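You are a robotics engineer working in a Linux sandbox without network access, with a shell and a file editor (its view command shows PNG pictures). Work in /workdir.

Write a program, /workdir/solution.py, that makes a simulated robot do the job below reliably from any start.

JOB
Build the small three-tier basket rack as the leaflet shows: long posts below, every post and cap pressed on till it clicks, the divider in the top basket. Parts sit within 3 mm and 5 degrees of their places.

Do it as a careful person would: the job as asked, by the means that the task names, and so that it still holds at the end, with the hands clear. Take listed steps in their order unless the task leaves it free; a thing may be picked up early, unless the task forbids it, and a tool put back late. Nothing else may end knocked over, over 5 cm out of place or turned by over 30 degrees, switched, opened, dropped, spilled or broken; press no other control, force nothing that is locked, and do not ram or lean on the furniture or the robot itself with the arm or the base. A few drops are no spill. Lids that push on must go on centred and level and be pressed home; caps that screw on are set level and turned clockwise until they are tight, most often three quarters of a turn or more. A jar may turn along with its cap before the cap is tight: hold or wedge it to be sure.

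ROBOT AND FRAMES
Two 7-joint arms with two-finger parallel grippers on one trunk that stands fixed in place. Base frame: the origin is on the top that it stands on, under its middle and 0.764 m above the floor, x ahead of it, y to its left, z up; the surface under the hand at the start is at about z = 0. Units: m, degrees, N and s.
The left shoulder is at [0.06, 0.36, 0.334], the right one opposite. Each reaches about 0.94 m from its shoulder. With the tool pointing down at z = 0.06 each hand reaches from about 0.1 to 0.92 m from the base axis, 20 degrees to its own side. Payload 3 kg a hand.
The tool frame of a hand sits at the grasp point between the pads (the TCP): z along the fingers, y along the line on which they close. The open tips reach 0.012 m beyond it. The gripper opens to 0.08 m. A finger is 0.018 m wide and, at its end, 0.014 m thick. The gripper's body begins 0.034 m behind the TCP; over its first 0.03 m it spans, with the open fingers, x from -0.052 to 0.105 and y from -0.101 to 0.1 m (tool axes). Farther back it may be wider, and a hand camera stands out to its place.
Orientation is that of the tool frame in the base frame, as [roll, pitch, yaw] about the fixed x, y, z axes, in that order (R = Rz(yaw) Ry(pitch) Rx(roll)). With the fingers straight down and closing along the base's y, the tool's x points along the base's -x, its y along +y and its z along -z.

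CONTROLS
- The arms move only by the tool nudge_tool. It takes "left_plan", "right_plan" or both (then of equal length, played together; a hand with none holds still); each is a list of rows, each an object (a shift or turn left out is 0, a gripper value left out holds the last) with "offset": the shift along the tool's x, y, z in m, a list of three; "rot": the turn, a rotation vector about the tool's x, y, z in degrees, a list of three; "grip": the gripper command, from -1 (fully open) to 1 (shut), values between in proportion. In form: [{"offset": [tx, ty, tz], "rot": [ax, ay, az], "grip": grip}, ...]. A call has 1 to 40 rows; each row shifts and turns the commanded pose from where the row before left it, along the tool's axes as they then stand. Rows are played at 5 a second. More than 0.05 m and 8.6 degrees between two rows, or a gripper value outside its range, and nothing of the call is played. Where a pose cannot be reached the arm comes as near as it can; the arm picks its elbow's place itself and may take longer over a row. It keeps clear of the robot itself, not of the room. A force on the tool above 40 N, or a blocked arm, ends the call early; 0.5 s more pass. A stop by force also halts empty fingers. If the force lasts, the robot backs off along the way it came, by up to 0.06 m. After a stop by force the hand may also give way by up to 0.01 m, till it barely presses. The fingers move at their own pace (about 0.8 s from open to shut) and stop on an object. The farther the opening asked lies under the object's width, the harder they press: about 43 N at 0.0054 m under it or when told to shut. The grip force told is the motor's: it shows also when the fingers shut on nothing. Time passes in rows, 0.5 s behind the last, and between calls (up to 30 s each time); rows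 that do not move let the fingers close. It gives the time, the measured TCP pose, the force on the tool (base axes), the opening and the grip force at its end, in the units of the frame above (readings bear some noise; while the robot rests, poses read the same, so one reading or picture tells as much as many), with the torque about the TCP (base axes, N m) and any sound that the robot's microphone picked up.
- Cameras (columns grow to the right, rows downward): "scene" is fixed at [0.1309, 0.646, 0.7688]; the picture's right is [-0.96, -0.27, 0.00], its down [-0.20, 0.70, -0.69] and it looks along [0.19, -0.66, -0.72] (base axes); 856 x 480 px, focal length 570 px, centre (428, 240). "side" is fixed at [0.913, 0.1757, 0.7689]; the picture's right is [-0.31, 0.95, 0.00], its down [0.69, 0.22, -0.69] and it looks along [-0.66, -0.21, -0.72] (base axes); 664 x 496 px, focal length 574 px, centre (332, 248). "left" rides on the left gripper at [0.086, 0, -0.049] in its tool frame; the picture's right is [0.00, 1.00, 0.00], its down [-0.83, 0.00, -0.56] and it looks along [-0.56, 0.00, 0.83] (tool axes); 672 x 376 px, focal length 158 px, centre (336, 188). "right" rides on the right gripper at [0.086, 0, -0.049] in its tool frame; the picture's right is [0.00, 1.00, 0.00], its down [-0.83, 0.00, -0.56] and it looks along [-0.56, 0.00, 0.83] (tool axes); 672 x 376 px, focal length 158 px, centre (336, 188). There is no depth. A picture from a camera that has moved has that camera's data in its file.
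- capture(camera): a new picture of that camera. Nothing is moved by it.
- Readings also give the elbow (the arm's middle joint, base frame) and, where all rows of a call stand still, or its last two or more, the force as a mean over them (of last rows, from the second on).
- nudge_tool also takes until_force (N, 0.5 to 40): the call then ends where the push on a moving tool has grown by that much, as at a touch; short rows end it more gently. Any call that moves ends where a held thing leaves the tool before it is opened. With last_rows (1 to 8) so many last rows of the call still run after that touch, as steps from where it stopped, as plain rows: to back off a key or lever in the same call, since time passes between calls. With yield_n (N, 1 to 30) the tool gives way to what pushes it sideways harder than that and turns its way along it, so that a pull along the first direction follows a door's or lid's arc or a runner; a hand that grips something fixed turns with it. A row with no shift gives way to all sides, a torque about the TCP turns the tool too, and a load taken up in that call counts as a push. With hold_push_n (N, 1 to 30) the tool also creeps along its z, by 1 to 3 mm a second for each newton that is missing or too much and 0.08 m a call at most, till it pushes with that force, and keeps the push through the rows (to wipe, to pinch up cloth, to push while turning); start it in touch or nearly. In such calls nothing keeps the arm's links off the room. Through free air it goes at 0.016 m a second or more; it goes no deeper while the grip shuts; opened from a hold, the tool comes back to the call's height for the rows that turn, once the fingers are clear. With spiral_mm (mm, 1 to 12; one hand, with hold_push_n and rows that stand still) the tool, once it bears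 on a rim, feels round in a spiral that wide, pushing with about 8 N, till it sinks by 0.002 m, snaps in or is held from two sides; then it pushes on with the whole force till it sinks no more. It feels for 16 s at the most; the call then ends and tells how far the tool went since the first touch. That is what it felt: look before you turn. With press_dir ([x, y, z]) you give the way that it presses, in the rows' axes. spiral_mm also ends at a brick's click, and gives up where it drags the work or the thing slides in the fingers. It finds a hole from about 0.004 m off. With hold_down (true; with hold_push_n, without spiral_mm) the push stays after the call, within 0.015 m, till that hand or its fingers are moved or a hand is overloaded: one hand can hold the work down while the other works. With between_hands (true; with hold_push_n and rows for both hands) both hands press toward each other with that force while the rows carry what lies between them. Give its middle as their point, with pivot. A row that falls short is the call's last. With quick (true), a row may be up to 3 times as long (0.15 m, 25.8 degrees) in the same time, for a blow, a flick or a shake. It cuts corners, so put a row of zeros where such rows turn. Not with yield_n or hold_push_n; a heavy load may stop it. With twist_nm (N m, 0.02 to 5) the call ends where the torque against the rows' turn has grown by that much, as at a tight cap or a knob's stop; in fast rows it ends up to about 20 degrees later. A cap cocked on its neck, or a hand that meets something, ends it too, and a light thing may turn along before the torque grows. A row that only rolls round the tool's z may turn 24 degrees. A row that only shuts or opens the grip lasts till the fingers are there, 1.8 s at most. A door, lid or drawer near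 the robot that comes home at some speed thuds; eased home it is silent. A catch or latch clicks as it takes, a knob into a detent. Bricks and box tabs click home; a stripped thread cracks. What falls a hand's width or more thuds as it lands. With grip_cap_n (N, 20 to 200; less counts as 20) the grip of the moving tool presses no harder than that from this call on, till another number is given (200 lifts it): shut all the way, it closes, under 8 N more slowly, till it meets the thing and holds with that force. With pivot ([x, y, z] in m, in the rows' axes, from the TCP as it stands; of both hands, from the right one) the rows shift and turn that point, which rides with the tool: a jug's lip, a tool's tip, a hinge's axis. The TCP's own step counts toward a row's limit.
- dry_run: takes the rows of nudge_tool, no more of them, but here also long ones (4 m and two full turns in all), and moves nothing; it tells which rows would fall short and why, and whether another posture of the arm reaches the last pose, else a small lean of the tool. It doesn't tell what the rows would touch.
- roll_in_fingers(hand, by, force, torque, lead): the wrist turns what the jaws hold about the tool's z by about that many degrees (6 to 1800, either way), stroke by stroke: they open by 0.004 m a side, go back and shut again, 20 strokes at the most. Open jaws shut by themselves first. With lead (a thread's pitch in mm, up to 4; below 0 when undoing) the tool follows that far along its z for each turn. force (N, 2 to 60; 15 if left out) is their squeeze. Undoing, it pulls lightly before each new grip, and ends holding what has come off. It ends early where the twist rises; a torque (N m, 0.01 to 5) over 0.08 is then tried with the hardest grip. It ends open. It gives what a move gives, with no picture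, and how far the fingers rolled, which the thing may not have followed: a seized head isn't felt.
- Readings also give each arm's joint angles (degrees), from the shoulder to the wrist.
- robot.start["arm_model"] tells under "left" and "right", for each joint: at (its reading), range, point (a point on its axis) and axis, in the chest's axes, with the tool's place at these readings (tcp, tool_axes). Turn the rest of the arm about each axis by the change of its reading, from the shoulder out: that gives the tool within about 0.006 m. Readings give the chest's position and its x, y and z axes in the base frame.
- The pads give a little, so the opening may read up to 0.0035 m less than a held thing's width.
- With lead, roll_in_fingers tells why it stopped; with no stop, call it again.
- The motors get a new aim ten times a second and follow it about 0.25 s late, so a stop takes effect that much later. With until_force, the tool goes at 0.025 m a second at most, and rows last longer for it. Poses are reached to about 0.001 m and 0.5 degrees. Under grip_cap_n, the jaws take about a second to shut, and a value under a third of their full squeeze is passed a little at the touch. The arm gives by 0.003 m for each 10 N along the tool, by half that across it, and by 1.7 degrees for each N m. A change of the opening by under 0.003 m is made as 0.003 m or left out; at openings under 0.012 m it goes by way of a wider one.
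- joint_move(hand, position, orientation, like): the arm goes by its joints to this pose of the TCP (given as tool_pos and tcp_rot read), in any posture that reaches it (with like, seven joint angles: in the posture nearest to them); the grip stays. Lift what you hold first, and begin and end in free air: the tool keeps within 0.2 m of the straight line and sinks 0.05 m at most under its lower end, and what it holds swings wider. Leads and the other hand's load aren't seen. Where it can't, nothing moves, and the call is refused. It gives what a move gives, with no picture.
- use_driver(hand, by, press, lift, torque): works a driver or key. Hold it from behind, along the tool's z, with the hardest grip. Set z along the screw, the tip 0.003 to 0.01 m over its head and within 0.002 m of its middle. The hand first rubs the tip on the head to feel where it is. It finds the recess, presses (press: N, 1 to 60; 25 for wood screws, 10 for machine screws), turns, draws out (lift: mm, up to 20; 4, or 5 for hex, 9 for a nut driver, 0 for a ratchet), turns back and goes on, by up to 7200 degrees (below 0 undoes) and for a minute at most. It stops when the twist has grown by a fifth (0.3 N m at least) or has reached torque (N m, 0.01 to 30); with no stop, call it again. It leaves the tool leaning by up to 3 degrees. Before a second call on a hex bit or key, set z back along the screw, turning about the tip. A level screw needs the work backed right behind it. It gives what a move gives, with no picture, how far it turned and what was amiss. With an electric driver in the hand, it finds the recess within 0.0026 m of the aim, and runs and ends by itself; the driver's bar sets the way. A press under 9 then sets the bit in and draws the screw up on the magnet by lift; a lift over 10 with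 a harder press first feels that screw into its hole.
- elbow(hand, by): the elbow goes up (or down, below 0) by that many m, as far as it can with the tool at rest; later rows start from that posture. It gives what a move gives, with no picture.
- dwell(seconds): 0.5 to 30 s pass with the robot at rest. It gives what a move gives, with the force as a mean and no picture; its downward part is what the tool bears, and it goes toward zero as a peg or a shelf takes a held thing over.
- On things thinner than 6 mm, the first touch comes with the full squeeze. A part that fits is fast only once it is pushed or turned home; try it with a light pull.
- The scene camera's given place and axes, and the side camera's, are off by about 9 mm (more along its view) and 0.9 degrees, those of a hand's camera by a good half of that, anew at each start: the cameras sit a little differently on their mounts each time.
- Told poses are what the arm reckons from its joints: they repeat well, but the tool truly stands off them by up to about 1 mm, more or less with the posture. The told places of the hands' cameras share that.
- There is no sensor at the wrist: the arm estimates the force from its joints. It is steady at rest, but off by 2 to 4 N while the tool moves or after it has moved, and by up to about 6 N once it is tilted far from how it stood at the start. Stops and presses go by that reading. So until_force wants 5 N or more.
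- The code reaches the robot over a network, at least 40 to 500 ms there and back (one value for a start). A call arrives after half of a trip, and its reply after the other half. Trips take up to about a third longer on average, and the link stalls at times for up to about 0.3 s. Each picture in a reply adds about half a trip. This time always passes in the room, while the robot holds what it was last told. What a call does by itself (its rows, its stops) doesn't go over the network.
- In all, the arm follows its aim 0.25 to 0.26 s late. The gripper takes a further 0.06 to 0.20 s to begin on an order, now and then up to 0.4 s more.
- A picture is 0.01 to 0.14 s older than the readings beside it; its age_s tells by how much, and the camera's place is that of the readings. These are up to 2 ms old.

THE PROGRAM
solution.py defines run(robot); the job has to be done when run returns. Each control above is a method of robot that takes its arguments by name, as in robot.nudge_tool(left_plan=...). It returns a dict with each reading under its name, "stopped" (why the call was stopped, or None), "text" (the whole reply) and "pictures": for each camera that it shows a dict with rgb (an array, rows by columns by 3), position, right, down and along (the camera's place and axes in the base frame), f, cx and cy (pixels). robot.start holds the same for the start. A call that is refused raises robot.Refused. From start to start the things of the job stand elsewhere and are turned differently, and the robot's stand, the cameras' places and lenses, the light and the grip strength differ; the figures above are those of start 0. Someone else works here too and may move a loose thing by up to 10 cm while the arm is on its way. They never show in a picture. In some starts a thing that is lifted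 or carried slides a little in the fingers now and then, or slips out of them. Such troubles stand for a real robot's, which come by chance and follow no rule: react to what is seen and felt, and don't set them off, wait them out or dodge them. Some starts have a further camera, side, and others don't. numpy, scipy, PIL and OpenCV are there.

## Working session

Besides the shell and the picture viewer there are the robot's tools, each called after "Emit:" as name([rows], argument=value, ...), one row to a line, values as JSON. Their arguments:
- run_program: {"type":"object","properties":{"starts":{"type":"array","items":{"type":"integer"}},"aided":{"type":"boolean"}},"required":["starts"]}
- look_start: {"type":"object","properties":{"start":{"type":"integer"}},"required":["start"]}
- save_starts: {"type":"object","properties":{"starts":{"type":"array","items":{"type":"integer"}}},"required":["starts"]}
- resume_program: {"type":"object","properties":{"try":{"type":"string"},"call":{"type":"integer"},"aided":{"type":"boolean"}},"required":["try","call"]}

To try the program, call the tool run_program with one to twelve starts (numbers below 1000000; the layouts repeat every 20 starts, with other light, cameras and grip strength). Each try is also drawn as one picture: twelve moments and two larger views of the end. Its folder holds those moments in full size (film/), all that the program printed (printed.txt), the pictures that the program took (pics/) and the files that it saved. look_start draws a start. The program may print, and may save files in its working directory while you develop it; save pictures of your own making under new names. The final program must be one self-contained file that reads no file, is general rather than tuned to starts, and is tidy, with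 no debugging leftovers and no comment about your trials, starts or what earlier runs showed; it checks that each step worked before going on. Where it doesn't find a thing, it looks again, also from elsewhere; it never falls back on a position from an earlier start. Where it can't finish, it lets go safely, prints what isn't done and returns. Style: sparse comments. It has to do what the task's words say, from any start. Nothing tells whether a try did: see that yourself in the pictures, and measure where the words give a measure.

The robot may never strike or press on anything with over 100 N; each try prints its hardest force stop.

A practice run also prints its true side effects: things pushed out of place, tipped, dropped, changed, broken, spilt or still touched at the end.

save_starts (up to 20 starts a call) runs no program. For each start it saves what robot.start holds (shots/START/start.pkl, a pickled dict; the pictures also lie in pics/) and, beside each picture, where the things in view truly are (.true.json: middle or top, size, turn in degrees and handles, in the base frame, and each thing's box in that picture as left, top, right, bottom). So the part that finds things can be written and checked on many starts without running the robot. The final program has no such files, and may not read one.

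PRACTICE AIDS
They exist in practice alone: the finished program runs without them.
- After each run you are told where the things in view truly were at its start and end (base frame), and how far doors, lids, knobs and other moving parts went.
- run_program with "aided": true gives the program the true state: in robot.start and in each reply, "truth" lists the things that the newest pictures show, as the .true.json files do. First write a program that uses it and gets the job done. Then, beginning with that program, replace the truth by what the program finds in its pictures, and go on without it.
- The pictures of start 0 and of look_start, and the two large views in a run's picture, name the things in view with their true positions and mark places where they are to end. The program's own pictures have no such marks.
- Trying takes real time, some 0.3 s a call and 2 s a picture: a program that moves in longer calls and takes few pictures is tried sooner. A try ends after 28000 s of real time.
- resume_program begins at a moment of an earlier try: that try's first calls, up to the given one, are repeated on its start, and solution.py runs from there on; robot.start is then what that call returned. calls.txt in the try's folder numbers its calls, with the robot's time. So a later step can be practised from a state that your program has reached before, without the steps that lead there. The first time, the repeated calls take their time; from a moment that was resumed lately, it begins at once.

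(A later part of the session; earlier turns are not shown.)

```bash
cd /workdir && ls && wc -l src/*.py tail.py && cat src/a_model.py src/b_vision.py
```

```text
__pycache__
base.py
dev.py
exp.py
geo.py
k0.npy
mk.sh
mont.py
pics
runs
shots
solution.py
src
start0
summ.py
t1.py
t2.py
t3.py
t4.py
t4b.py
t5.py
t6.py
t7.py
t8.py
tail.py
u1.py
u10.py
u11.py
u12.py
u13.py
u14.py
u2.py
u3.py
u4.py
u5.py
u6.py
u7.py
u8.py
u9.py
v
x0.npy
  192 src/a_model.py
  199 src/b_vision.py
  174 src/c_find.py
  156 src/d_arm.py
  220 src/e_plan.py
  271 src/f_job.py
   68 tail.py
 1280 total
"""Builds the three-tier basket rack: posts, baskets, caps and divider, guided by the hand cameras."""
from collections import Counter, namedtuple
from itertools import product

import cv2
import numpy as np
from scipy import ndimage
from scipy.spatial import ConvexHull, cKDTree
from scipy.spatial.transform import Rotation

# Sizes of the parts (m). A basket's origin is the middle of its rim's top, x along its length;
# the others have theirs in the middle of their foot.
BOARD_Z = 0.009
RIM = (0.100, 0.068)
MOUTH = (0.0914, 0.0595, 0.0324)
CORNERS = [(x, y) for x in (-0.087, 0.087) for y in (-0.055, 0.055)]
BASKET_HEIGHT, FOOTED_HEIGHT, BOSS, FLOOR = 0.046, 0.051, 0.012, 0.0025
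WALL_SLOPE = 10.0
PEG, SPIGOT, PEG_RADIUS = 0.012, 0.024, 0.0048
LENGTH = {'long post': 0.102, 'short post': 0.082, 'cap': 0.022, 'divider': 0.052}
RADIUS = {'long post': 0.008, 'short post': 0.008, 'cap': 0.0095}
ROUND = tuple(RADIUS)
KIT = {'footed basket': 1, 'basket': 2, 'long post': 4, 'short post': 4, 'cap': 4, 'divider': 1}
UP = np.array([0.0, 0.0, 1.0])


class Trouble(Exception):
    """A step did not work out; the job looks again and goes on from what it finds."""


def turn(axis, degrees):
    return Rotation.from_euler(axis, degrees, degrees=True).as_matrix()


def pose(position=(0, 0, 0), rotation=np.eye(3)):
    T = np.eye(4)
    T[:3, :3], T[:3, 3] = rotation, position
    return T


def inverse(T):
    return pose(-T[:3, :3].T @ T[:3, 3], T[:3, :3].T)


def apply(T, points):
    return np.asarray(points) @ T[:3, :3].T + T[:3, 3]


def shifted(T, by):
    return pose(T[:3, 3] + by, T[:3, :3])


def raised(T, by):
    return shifted(T, UP * by)


def difference(A, B):
    """Shift and rotation vector (rad) that take B to A."""
    return np.r_[A[:3, 3] - B[:3, 3], Rotation.from_matrix(A[:3, :3] @ B[:3, :3].T).as_rotvec()]


def displaced(T, step):
    return pose(T[:3, 3] + step[:3], Rotation.from_rotvec(step[3:]).as_matrix() @ T[:3, :3])


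def lean(T):
    return np.degrees(np.arccos(np.clip(T[2, 2], -1, 1)))


def heading(T):
    return np.degrees(np.arctan2(T[1, 0], T[0, 0]))


def unit(v):
    return v / (np.linalg.norm(v, axis=-1, keepdims=True) + 1e-12)


def pointing(yaw, pitch=0.0, roll=0.0):
    """Tool axes: fingers down, then leant about the closing line (pitch) and across it (roll)."""
    return turn('z', yaw) @ turn('y', pitch) @ turn('x', roll) @ np.diag([-1.0, 1.0, -1.0])


class Solid:
    """A convex piece: its faces, and points along its edges with the two faces that meet there."""

    def __init__(self, vertices, spacing=0.002):
        vertices = np.asarray(vertices, float)
        hull = ConvexHull(vertices)
        self.vertices = vertices[hull.vertices]
        self.faces = hull.equations[np.unique(hull.equations.round(5), axis=0, return_index=True)[1]]
        self.centre = (vertices.min(0) + vertices.max(0)) / 2
        self.radius = np.linalg.norm(vertices - self.centre, axis=1).max()
        rows = []
        for i, (corners, others) in enumerate(zip(hull.simplices, hull.neighbors)):
            for k, j in enumerate(others):
                first, second = hull.equations[i, :3], hull.equations[j, :3]
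                if j > i and first @ second < 0.9999:
                    a, b = vertices[np.delete(corners, k)]
                    rows += [np.r_[p, step, first, second] for p, step in along(a, b, spacing)]
        self.edges = np.array(rows).reshape(-1, 4, 3)

    def entry(self, eye, rays):
        """How far along each ray it is entered (in ray lengths); inf for a miss."""
        out = np.full(len(rays), np.inf)
        near = np.linalg.norm(np.cross(unit(rays), self.centre - eye), axis=1) < self.radius
        if near.any():
            rate = rays[near] @ self.faces[:, :3].T
            t = -(self.faces[:, :3] @ eye + self.faces[:, 3]) / np.where(abs(rate) < 1e-12, 1e-12, rate)
            enter, leave = np.where(rate < 0, t, 0).max(1), np.where(rate >= 0, t, np.inf).min(1)
            out[near] = np.where(enter < leave, enter, np.inf)
        return out


def along(a, b, spacing):
    n = int(np.ceil(np.linalg.norm(b - a) / spacing))
    return [(a + (b - a) * (i + 0.5) / n, (b - a) / n) for i in range(n)]


def lathe(profile, x=0.0, y=0.0, sides=32):
    angles = np.arange(sides) * 2 * np.pi / sides
    return [(x + r * np.cos(a), y + r * np.sin(a), z) for r, z in profile for a in angles]


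def octagon(a, b, cut, z):
    half = [(a, b - cut), (a - cut, b), (cut - a, b), (-a, b - cut)]
    return [(s * x, s * y, z) for s in (1, -1) for x, y in half]


def box(low, high):
    return [(x, y, z) for x in (low[0], high[0]) for y in (low[1], high[1]) for z in (low[2], high[2])]


def pin(z, top, x=0.0, y=0.0):
    return Solid(lathe([(PEG_RADIUS, z), (PEG_RADIUS, top - 0.0015), (PEG_RADIUS - 0.0012, top)], x, y))


class Shape:
    def __init__(self, kind):
        self.pink = 'basket' in kind
        self.creases = np.zeros((0, 2, 3))
        if self.pink:
            rim = [(0.0101, 0.0), (0.0126, -0.002), (0.0126, -0.0072)]
            self.solids = [Solid([p for c in CORNERS for p in lathe(rim, *c)], 0.003),
                           Solid(octagon(0.0945, 0.0622, 0.0338, -0.002)
                                 + octagon(0.0857, 0.0537, 0.027, -0.0454), 0.004)]
            if kind == 'footed basket':
                self.solids += [pin(0, PEG, *c) for c in CORNERS]
            mouth = np.array(octagon(*MOUTH, 0.0))
            self.creases = np.array([e for a, b in zip(mouth, np.roll(mouth, -1, 0)) for e in along(a, b, 0.003)[1:-1]])
            self.height = FOOTED_HEIGHT if kind == 'footed basket' else BASKET_HEIGHT
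        elif kind == 'cap':
            dome = [(RADIUS[kind] * np.cos(a), 0.0140 + 0.008 * np.sin(a)) for a in np.radians([0, 20, 40, 60, 80])]
            self.solids = [Solid(lathe([(RADIUS[kind], 0)] + dome, sides=24))]
        elif kind == 'divider':
            self.solids = [Solid([(s * x, y, z) for x, z in outline for s in (-1, 1) for y in (-0.0015, 0.0015)])
                           for outline in ([(0.049, 0), (0.056, 0.040)], [(0.017, 0.040), (0.013, LENGTH[kind])])]
        else:
            shoulder = LENGTH[kind] - SPIGOT
            self.solids = [Solid(lathe([(RADIUS[kind], 0), (RADIUS[kind], shoulder)])), pin(shoulder, LENGTH[kind])]
        self.vertices = np.vstack([s.vertices for s in self.solids])
        skin = np.vstack([s.edges[:, 0] for s in self.solids] + [self.creases[:, 0], self.vertices])
        self.skin = skin[np.unique((skin / 0.004).round(), axis=0, return_index=True)[1]]


SHAPES = {kind: Shape(kind) for kind in KIT}


class Part:
    def __init__(self, kind, T):
        self.kind, self.shape, self.T = kind, SHAPES[kind], T

    @property
    def middle(self):
        return apply(self.T, (self.shape.vertices.min(0) + self.shape.vertices.max(0)) / 2)

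    @property
    def span(self):
        z = apply(self.T, self.shape.vertices)[:, 2]
        return z.min(), z.max()


HAND = [((-0.020, -0.101, -0.060), (0.020, 0.101, -0.034)), ((-0.033, -0.104, -0.130), (0.033, 0.104, -0.058)),
        ((-0.053, -0.018, -0.086), (-0.025, 0.018, -0.043)), ((0.064, -0.022, -0.105), (0.114, 0.022, -0.046)),
        ((0.025, -0.008, -0.102), (0.070, 0.008, -0.068)), ((-0.045, -0.090, -0.160), (0.045, 0.045, -0.100))]


def finger_boxes(opening):
    h = opening / 2
    one = [((-0.0095, h, -0.007), (0.0095, h + 0.0145, 0.012)), ((-0.010, h + 0.009, -0.015), (0.010, h + 0.021, -0.007)),
           ((-0.011, h + 0.011, -0.036), (0.011, h + 0.027, -0.015))]
    return one + [((a[0], -b[1], a[2]), (b[0], -a[1], b[2])) for a, b in one]


CAMERA = pose((0.086, 0, -0.049), turn('y', -34.2) @ turn('z', 90))
PALM_ROW = 305


class Camera:
    """What is learnt about a hand camera: its true seat on the mount, and the board's colour in it."""

    def __init__(self):
        self.seat = np.eye(4)
        self.wood = (0.6, 0.26)


class View:
    def __init__(self, picture, camera, opening):
        u, _, vt = np.linalg.svd(np.array([picture['right'], picture['down'], picture['along']]).T)
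        self.told = pose(picture['position'], u @ vt)
        self.tool = self.told @ inverse(CAMERA)
        self.camera = camera
        self.f, self.centre = picture['f'], np.array([picture['cx'], picture['cy']]) - 0.5
        self.rgb = picture['rgb'].astype(np.float32)
        logs = np.log(cv2.GaussianBlur(self.rgb, (0, 0), 0.6) + 3)
        self.warm, self.red = logs[..., 0] - logs[..., 2], logs[..., 0] - logs[..., 1]
        self.fingers = np.array([box(*b) for b in finger_boxes(opening)]).reshape(2, -1, 3)
        self.grade()

    @property
    def T(self):
        return self.told @ self.camera.seat

    def grade(self):
        """Rates each pixel as basket pink, as white plastic, as wood and as free of the hand."""
        warm, red = self.warm - self.camera.wood[0], self.red - self.camera.wood[1]
        self.pink = np.clip((red - warm / 2 - 0.22) / 0.3, 0, 1)
        self.white = np.clip((-warm - 0.12) / 0.26, 0, 1) * np.clip(1 - self.pink * 2, 0, 1)
        self.white *= np.clip((self.rgb.mean(2) - 25) / 20, 0, 1) * np.clip((warm + 1.0) / 0.15, 0, 1)
        self.wood = np.exp(-(warm / 0.22) ** 4 - ((red - warm / 2) / 0.1) ** 4)
        self.free = self.uncovered([apply(self.tool, finger) for finger in self.fingers])
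        self.free[PALM_ROW:] = 0

    def uncovered(self, hulls):
        mask = np.ones(self.warm.shape, np.float32)
        for hull in hulls:
            pixels, local = self.project(hull)
            pixels = pixels[local[:, 2] > 0.01]
            if len(pixels):
                cv2.fillConvexPoly(mask, cv2.convexHull(pixels.round().astype(np.int32)), 0)
        return cv2.erode(mask, np.ones((3, 3)))

    def project(self, points):
        local = apply(inverse(self.T), points)
        depth = local[..., 2]
        pixels = local[..., :2] / np.maximum(depth, 1e-3)[..., None] * self.f + self.centre
        return np.where(depth[..., None] > 0.01, pixels, -999.0), local

    @staticmethod
    def read(image, pixels, method=cv2.INTER_LINEAR):
        pixels = np.clip(pixels, -999, 9999).astype(np.float32)
        return cv2.remap(image, pixels[..., 0], pixels[..., 1], method)


def outline(view, part, scene):
    """The part's edges that the view should show: points, tangent-plane normals, weights, crease flags."""
    eye = apply(inverse(part.T), view.T[:3, 3])
    rows = []
    for index, solid in enumerate(part.shape.solids):
        point, step, first, second = solid.edges.transpose(1, 0, 2)
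        a, b = ((point - eye) * first).sum(1), ((point - eye) * second).sum(1)
        normal = unit(first * abs(b)[:, None] + second * abs(a)[:, None])
        rows.append(np.c_[point, step, normal, np.full(len(a), index)][a * b < 0])
    if eye[2] > 0.01:
        point, step = part.shape.creases.transpose(1, 0, 2)
        rows.append(np.c_[point, step, unit(np.cross(step, point - eye)), np.full(len(step), -1)])
    rows = np.vstack(rows)
    owner, points, normals = rows[:, 9], apply(part.T, rows[:, :3]), rows[:, 6:9] @ part.T[:3, :3].T
    rays = points - view.T[:3, 3]
    reach = np.linalg.norm(rays, axis=1)
    weights = np.linalg.norm(np.cross(rows[:, 3:6] @ part.T[:3, :3].T, unit(rays)), axis=1) / reach * view.f
    keep = view.read(view.free, view.project(points)[0][None])[0] > 0.9
    beside = rays + normals * (2.0 * reach / view.f)[:, None]
    for other in [part] + [p for p in scene if p is not part]:
        local = inverse(other.T)
        eye, middle = apply(local, view.T[:3, 3]), apply(local, part.middle)
        if other is not part and other.shape.pink and other.shape.solids[1].entry(middle, UP[None])[0] == 0:
            continue
        for index, solid in enumerate(other.shape.solids):
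            test = keep & (owner != index) & ((owner >= 0) | (index > 1)) if other is part else keep
            entry = solid.entry(eye, beside[test] @ local[:3, :3].T)
            blends = (other.shape.pink == part.shape.pink) & (owner[test] >= 0)
            keep[np.flatnonzero(test)[entry < np.where(blends, np.inf, 1.0)]] = False
    return points[keep], normals[keep], np.minimum(weights[keep], 3.0) / 3.0, owner[keep] < 0


class Edges:
    """A part's edges in one view, each with the place where the picture shows it."""

    def __init__(self, view, part, scene, reach):
        self.view, self.part = view, part
        points, normals, self.expected, crease = outline(view, part, scene)
        self.points, self.outer = apply(inverse(part.T), points), ~crease
        self.normal = unit((normals @ view.T[:3, :3])[:, :2])
        self.found, self.weight = view.project(points)[0], np.zeros(len(points))
        if not len(points):
            return
        steps = np.arange(-reach - 2, reach + 2.01, 0.5)
        line = self.found[:, None] + self.normal[:, None] * steps[:, None]
        tangent = (self.normal[:, ::-1] * (1, -1))[:, None]
        colour = sum(view.read(view.rgb, line + tangent * k, cv2.INTER_CUBIC) for k in (-0.8, 0, 0.8)) / 3
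        match = view.read(view.pink if part.shape.pink else view.white, line)
        inside, outside = match[:, :-8], match[:, 8:]
        # A change of brightness alone may be shading, so it counts for little at an outline.
        own = unit(colour[:, :-8])
        change = colour[:, 6:-2] - colour[:, 2:-6]
        change -= np.where(crease, 0.0, 0.75)[:, None, None] * own * (change * own).sum(2, keepdims=True)
        strength = np.linalg.norm(change, axis=2) * 100 / (colour[:, 4:-4].mean(2) + 30)
        gate = np.where(crease[:, None], np.minimum(inside, outside),
                        np.clip(inside * 2, 0, 1) * np.clip(0.35 + 1.5 * (inside - outside), 0, 1))
        peak = (strength[:, 1:-1] >= strength[:, :-2]) & (strength[:, 1:-1] > strength[:, 2:])
        sure = (gate * strength ** 2 / (strength ** 2 + 8.0 ** 2))[:, 1:-1] * peak
        best = (sure * np.exp(-0.5 * (steps[5:-5] / reach) ** 2)).argmax(1)
        i = np.arange(len(best))
        a, b, c = (strength[i, best + k] for k in range(3))
        offset = steps[best + 5] + np.clip(0.25 * (a - c) / np.minimum(a - 2 * b + c, -1e-6), -0.25, 0.25)
        self.found = self.found + self.normal * offset[:, None]
        self.weight = self.expected * sure[i, best] * np.where(crease, 0.6, 1.0)

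    def errors(self):
        """Pixel errors, the edge points, and the errors' gradients by those points."""
        points = apply(self.part.T, self.points)
        pixels, local = self.view.project(points)
        depth = np.maximum(local[:, 2:], 0.01)
        gradient = np.c_[self.normal, -(self.normal * local[:, :2]).sum(1, keepdims=True) / depth] * self.view.f / depth
        return ((pixels - self.found) * self.normal).sum(1), points, gradient @ self.view.T[:3, :3].T


class Body:
    """Parts that move as one in a fit, with the doubt in their pose (mm and degrees, about the given frame)."""

    def __init__(self, parts, doubt, frame=None, shown=None):
        self.parts, self.shown = parts, parts if shown is None else shown
        self.start = self.T = pose(parts[0].middle) if frame is None else frame
        scale = np.r_[np.full(3, 1e-3), np.full(3, np.pi / 180)] * doubt
        self.stiffness = np.kron(np.eye(2), self.T[:3, :3]).T / scale[:, None]

    def move(self, step):
        moved = displaced(self.T, step)
        for part in self.parts:
            part.T = moved @ inverse(self.T) @ part.T
        self.T = moved


def fit(bodies, views, scene, reaches=(5, 3, 2, 2), cameras=()):
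    """Moves the bodies (and reseats the cameras) till their edges lie on those in the views."""
    size = 6 * (len(bodies) + len(cameras)) + 1
    seat_stiffness = np.diag(1 / np.r_[np.full(3, 0.006), np.full(3, 0.012)])
    swell = 0.0
    for reach in reaches:
        edges = [(i, Edges(v, p, scene, reach)) for i, b in enumerate(bodies) for p in b.shown for v in views]
        for width in (0.6 * reach, 0.35 * reach, 0.2 * reach):
            H, g = np.zeros((size, size)), np.zeros(size)
            priors = [(b.stiffness, difference(b.T, b.start)) for b in bodies]
            priors += [(seat_stiffness, difference(c.seat, np.eye(4))) for c in cameras]
            for i, (stiffness, strain) in enumerate(priors):
                H[6 * i:6 * i + 6, 6 * i:6 * i + 6] = stiffness.T @ stiffness
                g[6 * i:6 * i + 6] = stiffness.T @ stiffness @ strain
            H[-1, -1], g[-1] = 25.0, 25.0 * swell
            for i, e in edges:
                error, points, gradient = e.errors()
                error = error + swell * e.outer
                J = np.zeros((len(error), size))
                J[:, 6 * i:6 * i + 6] = np.c_[gradient, np.cross(points - bodies[i].T[:3, 3], gradient)]
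                J[:, -1] = e.outer
                if e.view.camera in cameras:
                    k, axes = 6 * (len(bodies) + cameras.index(e.view.camera)), e.view.told[:3, :3]
                    J[:, k:k + 6] = -np.c_[gradient @ axes, np.cross(points - e.view.T[:3, 3], gradient) @ axes]
                weight = e.weight / (1 + (error / width) ** 2) / (0.22 * reach) ** 2
                H += J.T @ (J * weight[:, None])
                g += J.T @ (error * weight)
            step = -np.linalg.solve(H, g)
            for i, body in enumerate(bodies):
                body.move(step[6 * i:6 * i + 6])
            for i, camera in enumerate(cameras, len(bodies)):
                camera.seat = displaced(camera.seat, step[6 * i:6 * i + 6])
            swell += step[-1]


def support(parts, views, scene):
    """How much of the parts' outline the views confirm, and how much they should show (in 3 px lengths)."""
    seen = expected = 0.0
    for e in (Edges(view, part, scene, 2) for part in parts for view in views):
        good = np.clip(2.2 * e.weight, 0, e.expected) * np.exp(-(e.errors()[0] / 1.1) ** 4)
        seen, expected = seen + good[e.outer].sum(), expected + e.expected[e.outer].sum()
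    return seen, expected


def share(parts, views, scene):
    seen, expected = support(parts, views, scene)
    return seen / (expected + 2.0)
```

```bash
cd /workdir && cat src/c_find.py src/d_arm.py
```

```text
CELL = 0.002
GRID = np.stack(np.meshgrid(np.arange(0.08, 0.7, CELL), np.arange(-0.6, 0.6, CELL), [0.0], indexing='ij'), -1)[:, :, 0]


def section(views, z, layers, masks):
    """A map of the plane at height z: the mean of the layers over the views that see each cell."""
    total, weights = 0.0, 0.1
    for view, layer, mask in zip(views, layers, masks):
        pixels, local = view.project(GRID + UP * z)
        weight = view.read(mask, pixels) * 0.1 / (0.04 + (local ** 2).sum(-1))
        total, weights = total + weight * view.read(layer, pixels), weights + weight
    return (total / weights).astype(np.float32)


def unhidden(views, parts):
    hulls = [apply(part.T, solid.vertices) for part in parts for solid in part.shape.solids]
    return [view.free * view.uncovered(hulls) for view in views]


def learn_wood(camera, views):
    """Takes the commonest warm colour in front of the robot for the board's."""
    samples = []
    for view in views:
        pixels = view.project(GRID[40:220:2, 100:-100:2] + UP * BOARD_Z)[0]
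        warm, red, free = (view.read(image, pixels) for image in (view.warm, view.red, view.free))
        samples.append(np.c_[warm.ravel(), red.ravel()][((free > 0.9) & (red - warm / 2 < 0.12)).ravel()])
    samples = np.vstack(samples)
    camera.wood = np.median(samples[samples[:, 0] > np.percentile(samples[:, 0], 80) - 0.25], 0).tolist()
    for view in views:
        view.grade()


class Board:
    def __init__(self, views):
        wood = section(views, BOARD_Z, [v.wood for v in views], [v.free * (1 - v.pink) for v in views])
        wood = ndimage.binary_opening(wood > 0.5)
        labels, count = ndimage.label(ndimage.binary_dilation(wood, iterations=2))
        labels *= wood
        sizes = np.bincount(labels.ravel())[1:]
        if not count or sizes.max() * CELL ** 2 < 0.04:
            raise Trouble('the board is not in sight')
        cells = GRID[labels == sizes.argmax() + 1][:, :2].astype(np.float32)
        middle, size, angle = cv2.minAreaRect(cells)
        quarters = round(angle / 90)
        self.T = pose((*middle, BOARD_Z), turn('z', angle - 90 * quarters))
        self.half = np.roll(size, quarters) / 2
        steps = np.linspace(-1, 1, 15)
        self.top = apply(self.T, [(x * self.half[0], y * self.half[1], 0) for x in steps for y in steps])
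        self.leaflet = self.behind(0.01, 25, 0)

    def margin(self, points):
        """How far the points lie inside its edges."""
        return (self.half - abs(apply(inverse(self.T), points)[..., :2])).min(-1)

    def behind(self, gap, slope, skew):
        """A plane that leans back from beyond the far edge; its x axis points away from the robot."""
        return self.T @ pose((self.half[0] + gap, 0, -BOARD_Z), turn('z', skew) @ turn('y', slope))

    def find_leaflet(self, views):
        """Its plane is the one on which the views agree about the printed pictures."""
        sheet = np.stack(np.meshgrid(0.0, np.arange(-0.2, 0.2, 0.004), np.arange(0.03, 0.2, 0.004)), -1)[:, 0]

        def discord(setting):
            pixels = [v.project(apply(self.behind(*setting), sheet))[0] for v in views]
            pink, seen = np.array([(v.read(v.pink, p), v.read(v.free, p)) for v, p in zip(views, pixels)]).swapaxes(0, 1)
            mean = (pink * seen).sum(0) / (seen.sum(0) + 1e-6)
            return (seen * (pink - mean) ** 2).sum() / ((seen * pink ** 2).sum() + 1e-6)

        best = min(product(np.arange(0.0, 0.08, 0.008), range(15, 41, 5), [0]), key=discord)
        for steps in np.array([(0.004, 2.5, 2.0), (0.004, 2.5, 2.0), (0.002, 1.0, 1.0)]):
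            best = min((best + steps * way for way in product((-1, 0, 1), repeat=3)), key=discord)
        if discord(best) < 0.3:
            self.leaflet = self.behind(*best)

    def headroom(self, points):
        """Distances from the board's top, and from the leaflet and whatever may stand round the board."""
        local = apply(inverse(self.T), points)
        height = local[..., 2]
        clutter = np.maximum(self.margin(points) + 0.045, height - 0.06)
        ends = (self.half[1] + 0.1 - abs(local[..., 1])) * 0.87 + height * 0.5
        around = np.minimum.reduce([clutter, ends, -apply(inverse(self.leaflet), points)[..., 0]])
        return height, np.maximum(around, height - 0.36)


def basket_spots(views, z, hidden_by=()):
    """Poses at which a pink rim seems to lie at height z, the likeliest first."""
    filled = [cv2.morphologyEx(v.pink, cv2.MORPH_CLOSE, np.ones((5, 5))) for v in views]
    pink = section(views, z, filled, unhidden(views, hidden_by))[::2, ::2]
    offsets = np.stack(np.meshgrid(*[np.arange(-36, 37) * 2 * CELL] * 2, indexing='ij'), -1)
    yaws, scores = np.arange(0, 180, 3), []
    for yaw in yaws:
        outside = (abs(offsets @ turn('z', yaw)[:2, :2]) - RIM).max(-1)
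        rim, around = (outside < 0) & (outside > -0.02), (outside > 0.002) & (outside < 0.018)
        scores.append(cv2.filter2D(pink ** 2, -1, rim / rim.sum() - around / around.sum()))
    best, which, spots = np.max(scores, 0), np.argmax(scores, 0), []
    while best.max() > 0.3 and len(spots) < 6:
        cell = np.unravel_index(best.argmax(), best.shape)
        spots.append(pose(GRID[::2, ::2][cell] + UP * z, turn('z', yaws[which[cell]])))
        best[np.linalg.norm(GRID[::2, ::2] - GRID[::2, ::2][cell], axis=-1) < 0.12] = 0
    return spots


def standing(kind, T):
    """A basket that stands level on the board, about at that pose."""
    return Part(kind, pose((*T[:2, 3], BOARD_Z + SHAPES[kind].height), turn('z', heading(T))))


def resting(part, reach=5.0):
    """A body for a part that lies on a level top: free to slide, and to turn unless that changes nothing."""
    spin = 0.01 if part.kind in ROUND and lean(part.T) < 5 else reach
    return Body([part], (reach, reach, 0.5, 0.01, 0.01, spin))


def nearest(views, point, count):
    sees = [v for v in views if v.read(v.free, v.project(np.array([[point]]))[0])[0, 0] > 0.9]
    return sorted(sees, key=lambda v: np.linalg.norm(v.T[:3, 3] - point))[:count]


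def guesses(spot, yaw, slim, kind, fallen):
    """The ways in which a white part could be what shows at this spot."""
    if slim != (kind == 'divider' or (fallen and kind != 'cap')):
        return []
    if not fallen:
        return [Part(kind, pose(spot, turn('z', yaw)))]
    if kind == 'divider':
        return []
    ways = [turn('z', yaw + more) @ turn('y', 90) for more in range(0, 360, 180 if slim else 45)]
    return [Part(kind, pose(spot + UP * RADIUS[kind] - axes[:, 2] * LENGTH[kind] / 2, axes)) for axes in ways]


def white_spots(views, board, hidden_by):
    """Round and slim white patches just over the board: (place, heading, slim)."""
    masks = [mask * (1 - v.pink) * cv2.erode(1 - v.uncovered([board.top]), np.ones((7, 7)))
             for v, mask in zip(views, unhidden(views, hidden_by))]
    white = section(views, BOARD_Z + 0.008, [v.white for v in views], masks)
    offsets = np.stack(np.meshgrid(*[np.arange(-24, 25) * CELL] * 2, indexing='ij'), -1)

    def contrast(core, around):
        return cv2.filter2D(white, -1, core / core.sum() - around / around.sum())

    radius, yaws = np.linalg.norm(offsets, axis=-1), np.arange(0, 180, 7.5)
    blobs = contrast(radius < 0.007, (radius > 0.012) & (radius < 0.02))[None]
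    bars = [abs(offsets @ turn('z', yaw)[:2, :2]).transpose(2, 0, 1) for yaw in yaws]
    bars = np.array([contrast((u < 0.045) & (v < 0.004), (u < 0.045) & (v > 0.011) & (v < 0.018)) for u, v in bars])
    spots = []
    for scores, least, apart in ((blobs, 0.18, 7), (bars, 0.25, 21)):
        best = scores.max(0)
        for i, j in zip(*np.nonzero((best == ndimage.maximum_filter(best, apart)) & (best > least))):
            spots.append((GRID[i, j] + UP * BOARD_Z, yaws[scores[:, i, j].argmax()], scores is bars))
    return spots


def overlap(a, b):
    return cKDTree(apply(a.T, a.shape.skin)).query(apply(b.T, b.shape.skin))[0].min() < 0.002


def find_white(views, board, scene, hidden_by, wanted):
    """Tries each wanted kind at each white spot, and keeps what the views bear out best."""
    found, wanted = [], list(wanted)
    for fallen in (False, True):
        rated = []
        for spot in white_spots(views, board, hidden_by + found) if wanted else ():
            for part in (p for kind in sorted(set(wanted)) for p in guesses(*spot, kind, fallen)):
                close = nearest(views, part.middle, 6)
                fit([resting(part)], close, scene + found, (4, 2))
                seen, expected = support([part], close, scene + found)
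                if seen > 0.4 * (expected + 10):
                    rated.append((seen - 0.35 * expected, part))
        for _, part in sorted(rated, key=lambda r: -r[0]):
            if part.kind in wanted and not any(overlap(part, other) for other in found):
                found.append(part)
                wanted.remove(part.kind)
    return found

class Arm:
    def __init__(self, link, name):
        self.link, self.name = link, name
        self.side = 1 if name == 'left' else -1
        self.camera = Camera()
        start = link.reply
        model = start['arm_model'][name]
        chest = pose(start['chest position'], np.array(start['chest axes']).T)
        self.zero, self.range = np.array(model['at']), np.array(model['range'])
        self.points, self.axes = apply(chest, model['point']), unit(np.array(model['axis']) @ chest[:3, :3].T)
        self.tip = chest @ pose(model['tcp'], np.array(model['tool_axes']).T)
        self.bias = np.zeros(3)
        self.aim = self.T

    def reading(self, key):
        return self.link.reply[f'{self.name}_{key}']

    @property
    def T(self):
        return pose(self.bias + self.reading('tool_pos'), turn('xyz', self.reading('tcp_rot')))

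    @property
    def joints(self):
        return np.array(self.reading('joint angles'))

    @property
    def opening(self):
        return self.reading('gripper_width')

    @property
    def push(self):
        return self.reading('ft_force')[2]

    def forward(self, q):
        """Joint points, joint axes and tool poses for many postures at once."""
        R, p = np.tile(np.eye(3), (len(q), 1, 1)), np.zeros((len(q), 3))
        points, axes = [], []
        for point, axis, angle in zip(self.points, self.axes, np.radians(q - self.zero).T):
            points.append(R @ point + p)
            axes.append(R @ axis)
            R = R @ Rotation.from_rotvec(angle[:, None] * axis).as_matrix()
            p = points[-1] - R @ point
        return np.stack(points, 1), np.stack(axes, 1), R @ self.tip[:3, 3] + p, R @ self.tip[:3, :3]

    def solve(self, poses, seed=None):
        """Elbow-up postures for many tool poses, the joints' points and axes, and the room (degrees) to the stops."""
        poses = np.asarray(poses)
        q = np.tile([0.0, -10.0, 0.0, 135.0, 0.0, 55.0, 0.0], (len(poses), 1))
        outward = poses[:, :3, 3] - self.points[0]
        bearing = np.degrees(np.arctan2(outward[:, 1], outward[:, 0]))
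        q[:, 0], q[:, 2] = -self.side * 0.75 * bearing, -self.side * 0.25 * bearing
        yaw = np.degrees(np.arctan2(-poses[:, 0, 1], poses[:, 1, 1]))
        middle = self.range[6].mean()
        q[:, 6] = (self.side * (yaw - bearing) - middle + 180) % 360 - 180 + middle
        if seed is not None:
            q[:] = seed
        for _ in range(12):
            points, axes, p, R = self.forward(q)
            error = np.c_[poses[:, :3, 3] - p,
                          0.3 * Rotation.from_matrix(poses[:, :3, :3] @ R.transpose(0, 2, 1)).as_rotvec()]
            J = np.concatenate([np.cross(axes, p[:, None] - points), 0.3 * axes], 2)
            step = J @ np.linalg.solve(J.transpose(0, 2, 1) @ J + 1e-4 * np.eye(6), error[..., None])
            q += np.clip(np.degrees(step[..., 0]), -20, 20)
        room = np.minimum(q - self.range[:, 0], self.range[:, 1] - q).min(1)
        return q, points, axes, np.where(np.linalg.norm(error, axis=1) < 0.002, room, -90.0)

    def between(self, A, B):
        """Tool poses from A to B, turning about the vertical the way that the wrist allows."""
        twist = Rotation.from_matrix(B[:3, :3] @ A[:3, :3].T).as_quat()
        yaw = (np.degrees(2 * np.arctan2(twist[2], twist[3])) + 180) % 360 - 180
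        if abs(yaw) > 20:
            q = self.solve([A, B])[0]
            wanted = self.side * (q[1] - q[0]) @ np.array([-1, 0, -1, 0, 0, 0, 1])
            yaw += 360 * round((wanted - yaw) / 360)
        rest = Rotation.from_matrix(turn('z', -yaw) @ B[:3, :3] @ A[:3, :3].T).as_rotvec()
        shift = B[:3, 3] - A[:3, 3]
        n = int(max(np.linalg.norm(shift) / 0.035, (abs(yaw) + np.degrees(np.linalg.norm(rest))) / 8)) + 1
        return [pose(A[:3, 3] + shift * s, turn('z', yaw * s) @ Rotation.from_rotvec(rest * s).as_matrix() @ A[:3, :3])
                for s in np.arange(1, n + 1) / n]

    def rows(self, poses):
        rows = []
        for A, B in zip([self.aim] + poses, poses):
            step = inverse(A) @ B
            rows.append({'offset': step[:3, 3].tolist(),
                         'rot': Rotation.from_matrix(step[:3, :3]).as_rotvec(degrees=True).tolist()})
        return rows

    def play(self, poses, opening=None, **options):
        """Runs through the poses; False where the arm was stopped."""
        for i in range(0, len(poses), 40):
            rows = self.rows(poses[i:i + 40])
            if opening is not None:
                rows[0]['grip'] = float(np.clip(1 - opening / 0.04, -1, 1))
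            reply = self.link.call('nudge_tool', **{f'{self.name}_plan': rows}, **options)
            self.aim = poses[i:i + 40][-1]
            if reply['stopped']:
                self.aim = self.T
                return False
        return True

    def line(self, goal, step=0.035, **options):
        error = difference(goal, self.aim)
        n = int(max(np.linalg.norm(error[:3]) / step, np.degrees(np.linalg.norm(error[3:])) / 8)) + 1
        return self.play([displaced(self.aim, error * s) for s in np.arange(1, n + 1) / n], **options)

    def move(self, *goals, **options):
        """Moves through free air, by way of each goal."""
        poses = [self.aim]
        for goal in goals:
            poses += self.between(poses[-1], goal)
        if not self.play(poses[1:] + poses[-1:], **options):
            raise Trouble(f'{self.name} arm: {self.link.reply["stopped"]}')
        error = difference(goals[-1], self.T)
        if np.linalg.norm(error[:3]) > 0.003 or np.linalg.norm(error[3:]) > 0.02:
            self.aim = self.T
            if np.linalg.norm(error[:3]) > 0.015 or np.linalg.norm(error[3:]) > 0.1 or not self.line(goals[-1]):
                raise Trouble(f'{self.name} arm falls short')

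    def settle(self, goal, within):
        """Steers to the goal, making up for the joints' friction."""
        for gain in (1.0, 1.0, 0.8, 0.6, 0.8, 0.6, 0.8):
            error = difference(goal, self.T)
            if np.linalg.norm(error * (1, 1, 0.4, 0.05, 0.05, 0.05)) < within:
                break
            if not self.line(displaced(self.aim, error * gain), step=0.015):
                raise Trouble(f'the {self.name} hand met something')

    def sink(self, depth, force, step=0.004):
        """Goes straight down till it meets that force; False if it does."""
        return self.line(raised(self.aim, -depth), step=step, until_force=force)

    def grip(self, opening):
        return self.play([self.aim], opening)

    def look(self):
        """Takes a picture, and from then on reckons the tool's place as the camera does."""
        view = View(self.link.robot.capture(camera=self.name)['pictures'][self.name], self.camera, self.opening)
        change = view.tool[:3, 3] - self.T[:3, 3]
        self.bias, self.aim = self.bias + change, shifted(self.aim, change)
        return view


class Link:
    """The robot, its latest readings, and the clicks it has heard."""

    def __init__(self, robot):
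        self.robot, self.reply, self.clicks = robot, robot.start, 0

    def call(self, control, **arguments):
        self.reply = getattr(self.robot, control)(**arguments)
        self.clicks += any(line.startswith('heard') and ('snap' in line or 'click' in line)
                           for line in self.reply['text'].splitlines())
        return self.reply
```

```bash
cd /workdir && cat src/e_plan.py
```

```text
OPENING = {'long post': 0.032, 'short post': 0.032, 'cap': 0.027, 'basket': 0.030, 'divider': 0.016}
EASY = 2.0


def places():
    """The leaflet's steps: each kind with its places, as seen from the footed basket."""
    steps, z = [], 0.0
    for post in ('long post', 'short post'):
        steps.append((post, [pose((*c, z)) for c in CORNERS]))
        z += LENGTH[post] - SPIGOT + BOSS
        steps.append(('basket', [pose((0, 0, z))]))
    steps.append(('cap', [pose((*c, z)) for c in CORNERS]))
    return steps + [('divider', [pose((0, 0, z - BASKET_HEIGHT + FLOOR), turn('z', 90))])]


def spins(kind):
    """The turns about its own axis that leave a part as it was."""
    return [pose(rotation=turn('z', yaw)) for yaw in range(0, 360, 10 if kind in ROUND else 180)]


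def grasps(kind, light=False):
    """Tool poses in the part's axes, each with its drawback. Light ones will carry a cap but not press it."""
    if kind == 'basket':
        return [(pose((x, 0.0635, 0.001), turn('x', -WALL_SLOPE) @ pointing(yaw, pitch)), abs(x) * 20 + abs(pitch) / 10)
                for x in (0, -0.025, 0.025) for yaw in (0, 180) for pitch in (0, -15, 15)]
    if kind == 'divider':
        return [(pose((x, 0, 0.052 - abs(x) / 2.5), pointing(0, pitch)), abs(x) * 30 + abs(pitch) / 30)
                for x in (0, -0.03, 0.03) for pitch in range(-40, 41, 5)]
    pitches = (0, -10, 10, -20, 20, -30, 30, -45, 45, -60, 60)
    if kind != 'cap':
        return [(pose((0, 0, LENGTH[kind] - 0.028), pointing(0, pitch)), abs(pitch) / 20) for pitch in pitches]
    ways = product((0.0025, 0.006, 0.009), pitches[:6], (0, -12, 12)) if light else product([0.0025], pitches, [0])
    return [(pose((0, 0, tips + np.radians(abs(pitch)) * 0.009 + 0.012 * np.cos(np.radians(pitch))),
                  pointing(0, pitch, roll)), abs(pitch) / 20 + abs(roll) / 8 + (tips - 0.0025) * 100)
            for tips, pitch, roll in ways]


def centred(kind, hold):
    """Where the shutting jaws bring a part that lies so in the tool's axes."""
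    if kind == 'basket':
        return hold
    axis = hold[:3, 2] * (1, 0, 1) if kind in ROUND else np.array([0, np.sign(hold[1, 1]), 0])
    swing = Rotation.align_vectors([axis], [hold[:3, 2 if kind in ROUND else 1]])[0].as_matrix()
    touched = hold[:3, 3] - hold[:3, 2] * (hold[:3, 2] @ (hold[:3, 3] - UP * 0.004))
    return pose(touched * (1, 0, 1) + swing @ (hold[:3, 3] - touched), swing @ hold[:3, :3])


def gap_to_boxes(points, boxes):
    low, high = np.array(boxes).transpose(1, 0, 2)[:, :, None]
    outside = np.maximum(np.maximum(low - points, points - high), 0)
    return np.sqrt((outside ** 2).sum(2).min(initial=1.0))


def pinch(gap, least, ample):
    """0 with ample room, 1 with the least that will do, inf with less."""
    return np.where(gap < least, np.inf, np.clip((ample - gap) / (ample - least), 0, 1) ** 2)


class Room:
    """What an arm has to keep clear of: the parts, the board and what stands round it."""

    def __init__(self, board, parts):
        self.board = board
        self.points = np.vstack([apply(p.T, p.shape.skin) for p in parts] + [board.top[:1]])
        self.tree = cKDTree(self.points)

    def wrist_gap(self, balls):
        gaps = self.tree.query(balls, distance_upper_bound=0.12)[0]
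        return np.minimum(gaps, self.board.headroom(balls)[1]).min(1) - 0.054

    def arm_strain(self, arm, poses, seed=None):
        _, joints, axes, room = arm.solve(poses, seed)
        wrist, heel = joints[:, 4], poses[:, :3, 3] - 0.207 * poses[:, :3, 2]
        balls = [wrist + (joints[:, 3] - wrist) * s for s in (0, 0.15, 0.3, 0.5)]
        balls += [wrist + axes[:, 5] * 0.035, (wrist + heel) / 2, heel, joints[:, 6]]
        # The arm picks its own elbow, so the wrist may end up on any side of the tool.
        ring = np.array(lathe([(0.088, -0.207)], sides=10)) @ poses[:, :3, :3].transpose(0, 2, 1) + poses[:, None, :3, 3]
        return (pinch(room, 4, 30) + pinch(self.wrist_gap(np.stack(balls, 1)), 0.006, 0.04)
                + np.clip(1 - self.wrist_gap(ring) / 0.01, 0, 2.5))

    def hand_strain(self, poses, opening, load=None, spare=0.0):
        pieces = [(finger_boxes(opening), 0.001, 0.012), (HAND, 0.003, 0.02)] + ([([load], 0.0, 0.01)] if load else [])
        cost = np.zeros(len(poses))
        for boxes, least, ample in pieces:
            corners = np.vstack([box(*b) for b in boxes]) @ poses[:, :3, :3].transpose(0, 2, 1) + poses[:, None, :3, 3]
            height, around = self.board.headroom(corners)
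            cost += pinch(height.min(1) - spare, least, 2 * least + 1e-4) + pinch(around.min(1) - spare, least, ample)
        for i in np.flatnonzero(np.isfinite(cost)):
            local = apply(inverse(poses[i]), self.points)
            for boxes, least, ample in pieces:
                low, high = np.min(boxes, (0, 1)) - ample - spare, np.max(boxes, (0, 1)) + ample + spare
                near = local[((local > low) & (local < high)).all(1)]
                cost[i] += pinch(gap_to_boxes(near, boxes) - spare, least, ample)
        return cost

    def strain(self, arm, poses, opening, load=None, spare=0.0):
        """How tight each tool pose is, for room and for reach; inf where it will not do."""
        poses = np.asarray(poses)
        cost = self.hand_strain(poses, opening, load, spare)
        open_ = np.isfinite(cost)
        if open_.any():
            cost[open_] += self.arm_strain(arm, poses[open_])
        return cost

    def easiest(self, arm, poses, opening, extra=0.0):
        """The easiest of the poses that the tool can come straight down to: (strain, index)."""
        extra = np.broadcast_to(extra, len(poses))
        cost, checked = self.strain(arm, poses, opening) + extra, set()
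        while np.isfinite(cost.min()) and cost.argmin() not in checked:
            i = cost.argmin()
            shaft = [raised(poses[i], h) for h in np.arange(0, max(0.28 - poses[i][2, 3], 0.05), 0.02)]
            cost[i] = self.strain(arm, shaft, opening).max() + extra[i]
            checked.add(i)
        return cost.min(), cost.argmin()


Move = namedtuple('Move', 'cost arm part grasp target')


class World:
    """What is known of the parts, and the moves that this allows."""

    def __init__(self, arms):
        self.arms, self.board = arms, None
        self.rack, self.loose, self.to_do = [], [], places()

    @property
    def parts(self):
        return self.rack + self.loose

    def missing(self):
        return list((Counter(KIT) - Counter(p.kind for p in self.parts)).elements())

    def room(self, without=None, steps=0):
        """The room as it is, or as it will be so many steps on."""
        built = [Part(kind, self.rack[0].T @ T) for kind, Ts in self.to_do[:steps] for T in Ts if kind != 'cap']
        kinds = [kind for kind, _ in self.to_do]
        gone = set(kinds[:steps]) - set(kinds[steps:])
        return Room(self.board, built + [p for p in self.parts if p is not without and p.kind not in gone])

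    @staticmethod
    def take(room, arm, part, choices):
        """The easiest of these grasps, in any spin: (strain, grasp)."""
        turned = [(spin @ grasp, drawback) for grasp, drawback in choices for spin in spins(part.kind)]
        poses = [part.T @ grasp for grasp, _ in turned]
        slant = np.array([abs(T[2, 1]) - abs(grasp[2, 1]) for T, (grasp, _) in zip(poses, turned)])
        extra = np.array([drawback for _, drawback in turned]) + (np.maximum(slant, 0) / 0.15) ** 2
        cost, i = room.easiest(arm, poses, OPENING[part.kind], extra)
        return cost, turned[i][0]

    @staticmethod
    def put(room, arm, kind, targets, grasp):
        """The easiest way to bring a part so held to one of the targets: (strain, target's index, spin)."""
        choices = list(product(range(len(targets)), spins(kind)))
        cost, i = room.easiest(arm, [targets[k] @ spin @ grasp for k, spin in choices], OPENING[kind])
        return (cost, *choices[i])

    def next_move(self, last_arm):
        """The easiest way to bring a part of the present step to one of its open places."""
        kind, slots = self.to_do[0]
        targets, moves = [self.rack[0].T @ T for T in slots], []
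        for arm, part in product(self.arms, [p for p in self.loose if p.kind == kind]):
            room = self.room(part)
            # What stands close to the rack only gets harder to reach, so it goes first.
            bias = 0.4 * (arm is not last_arm) + 8 * np.linalg.norm((part.middle - self.rack[0].middle)[:2])
            for choice in sorted(grasps(kind), key=lambda g: g[1]):
                if bias + choice[1] < min([m.cost for m in moves], default=np.inf):
                    cost, grasp = self.take(room, arm, part, [choice])
                    if np.isfinite(cost):
                        more, k, _ = self.put(room, arm, kind, targets, grasp)
                        moves.append(Move(bias + cost + more, arm, part, grasp, k))
        return min((m for m in moves if np.isfinite(m.cost)), key=lambda m: m.cost, default=None)

    def reach(self, part, steps, light):
        """How hard a part will be to take so many steps on: (strain, grasp, arm)."""
        room = self.room(part, steps)
        return min(((*self.take(room, arm, part, grasps(part.kind, light)), arm) for arm in self.arms), key=lambda w: w[0])

    def clearing_move(self):
        """A move that takes a cap away from where the growing rack would shut it in."""
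        kinds = [kind for kind, _ in self.to_do]
        if 'cap' not in kinds:
            return None
        # There is most free board, and the rack is still low, just before the short posts go on.
        last, roomy = kinds.index('cap'), max(kinds.index('cap') - 2, 0)
        ways = []
        for cap in (p for p in self.loose if p.kind == 'cap'):
            in_the_end = self.reach(cap, last, False)[0]
            if in_the_end > (EASY if last else 99):
                cost, grasp, arm = self.reach(cap, 0, True)
                later = self.reach(cap, roomy, True)[0] if roomy else in_the_end
                if cost + 0.7 < later or (not roomy and np.isfinite(cost)):
                    ways.append((Move(cost, arm, cap, grasp, None), later))
        for move, later in sorted(ways, key=lambda w: w[0].cost):
            more, spot = self.free_spot(move, roomy or last, light=roomy > 0)
            if more < later:
                return move._replace(target=spot)
        return None

    def free_spot(self, move, steps, light):
        """Where on the board a part can be stood now and be taken again so many steps on: (strain, pose)."""
        part, now, later = move.part, self.room(move.part), self.room(move.part, steps)
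        cells = GRID[::10, ::10].reshape(-1, 3) + UP * BOARD_Z
        free = (self.board.margin(cells) > 0.018) & (cKDTree(now.points[:, :2]).query(cells[:, :2])[0] > 0.026)
        for basket in (p for p in self.parts if p.shape.pink):
            free &= (abs(apply(inverse(basket.T), cells)[:, :2]) > RIM).any(1)
        cells = cells[free]
        held, best = inverse(centred(part.kind, inverse(move.grasp))), (np.inf, None)
        choices = [g for g in grasps(part.kind, light) if g[1] < 1.2]
        away = np.minimum(np.linalg.norm(cells - self.rack[0].middle, axis=1), 0.27)
        for rank, i in enumerate(np.argsort(np.linalg.norm(cells - part.middle, axis=1) - 6 * away)):
            cost = self.put(now, move.arm, part.kind, [pose(cells[i])], held)[0]
            if cost < best[0]:
                again = min(self.take(later, arm, Part(part.kind, pose(cells[i])), choices)[0] for arm in self.arms)
                if max(cost, again) < best[0] and (light or again < EASY):
                    best = max(cost, again), pose(cells[i])
            if best[0] < 1.1 + rank / 80:
                break
        return best
```

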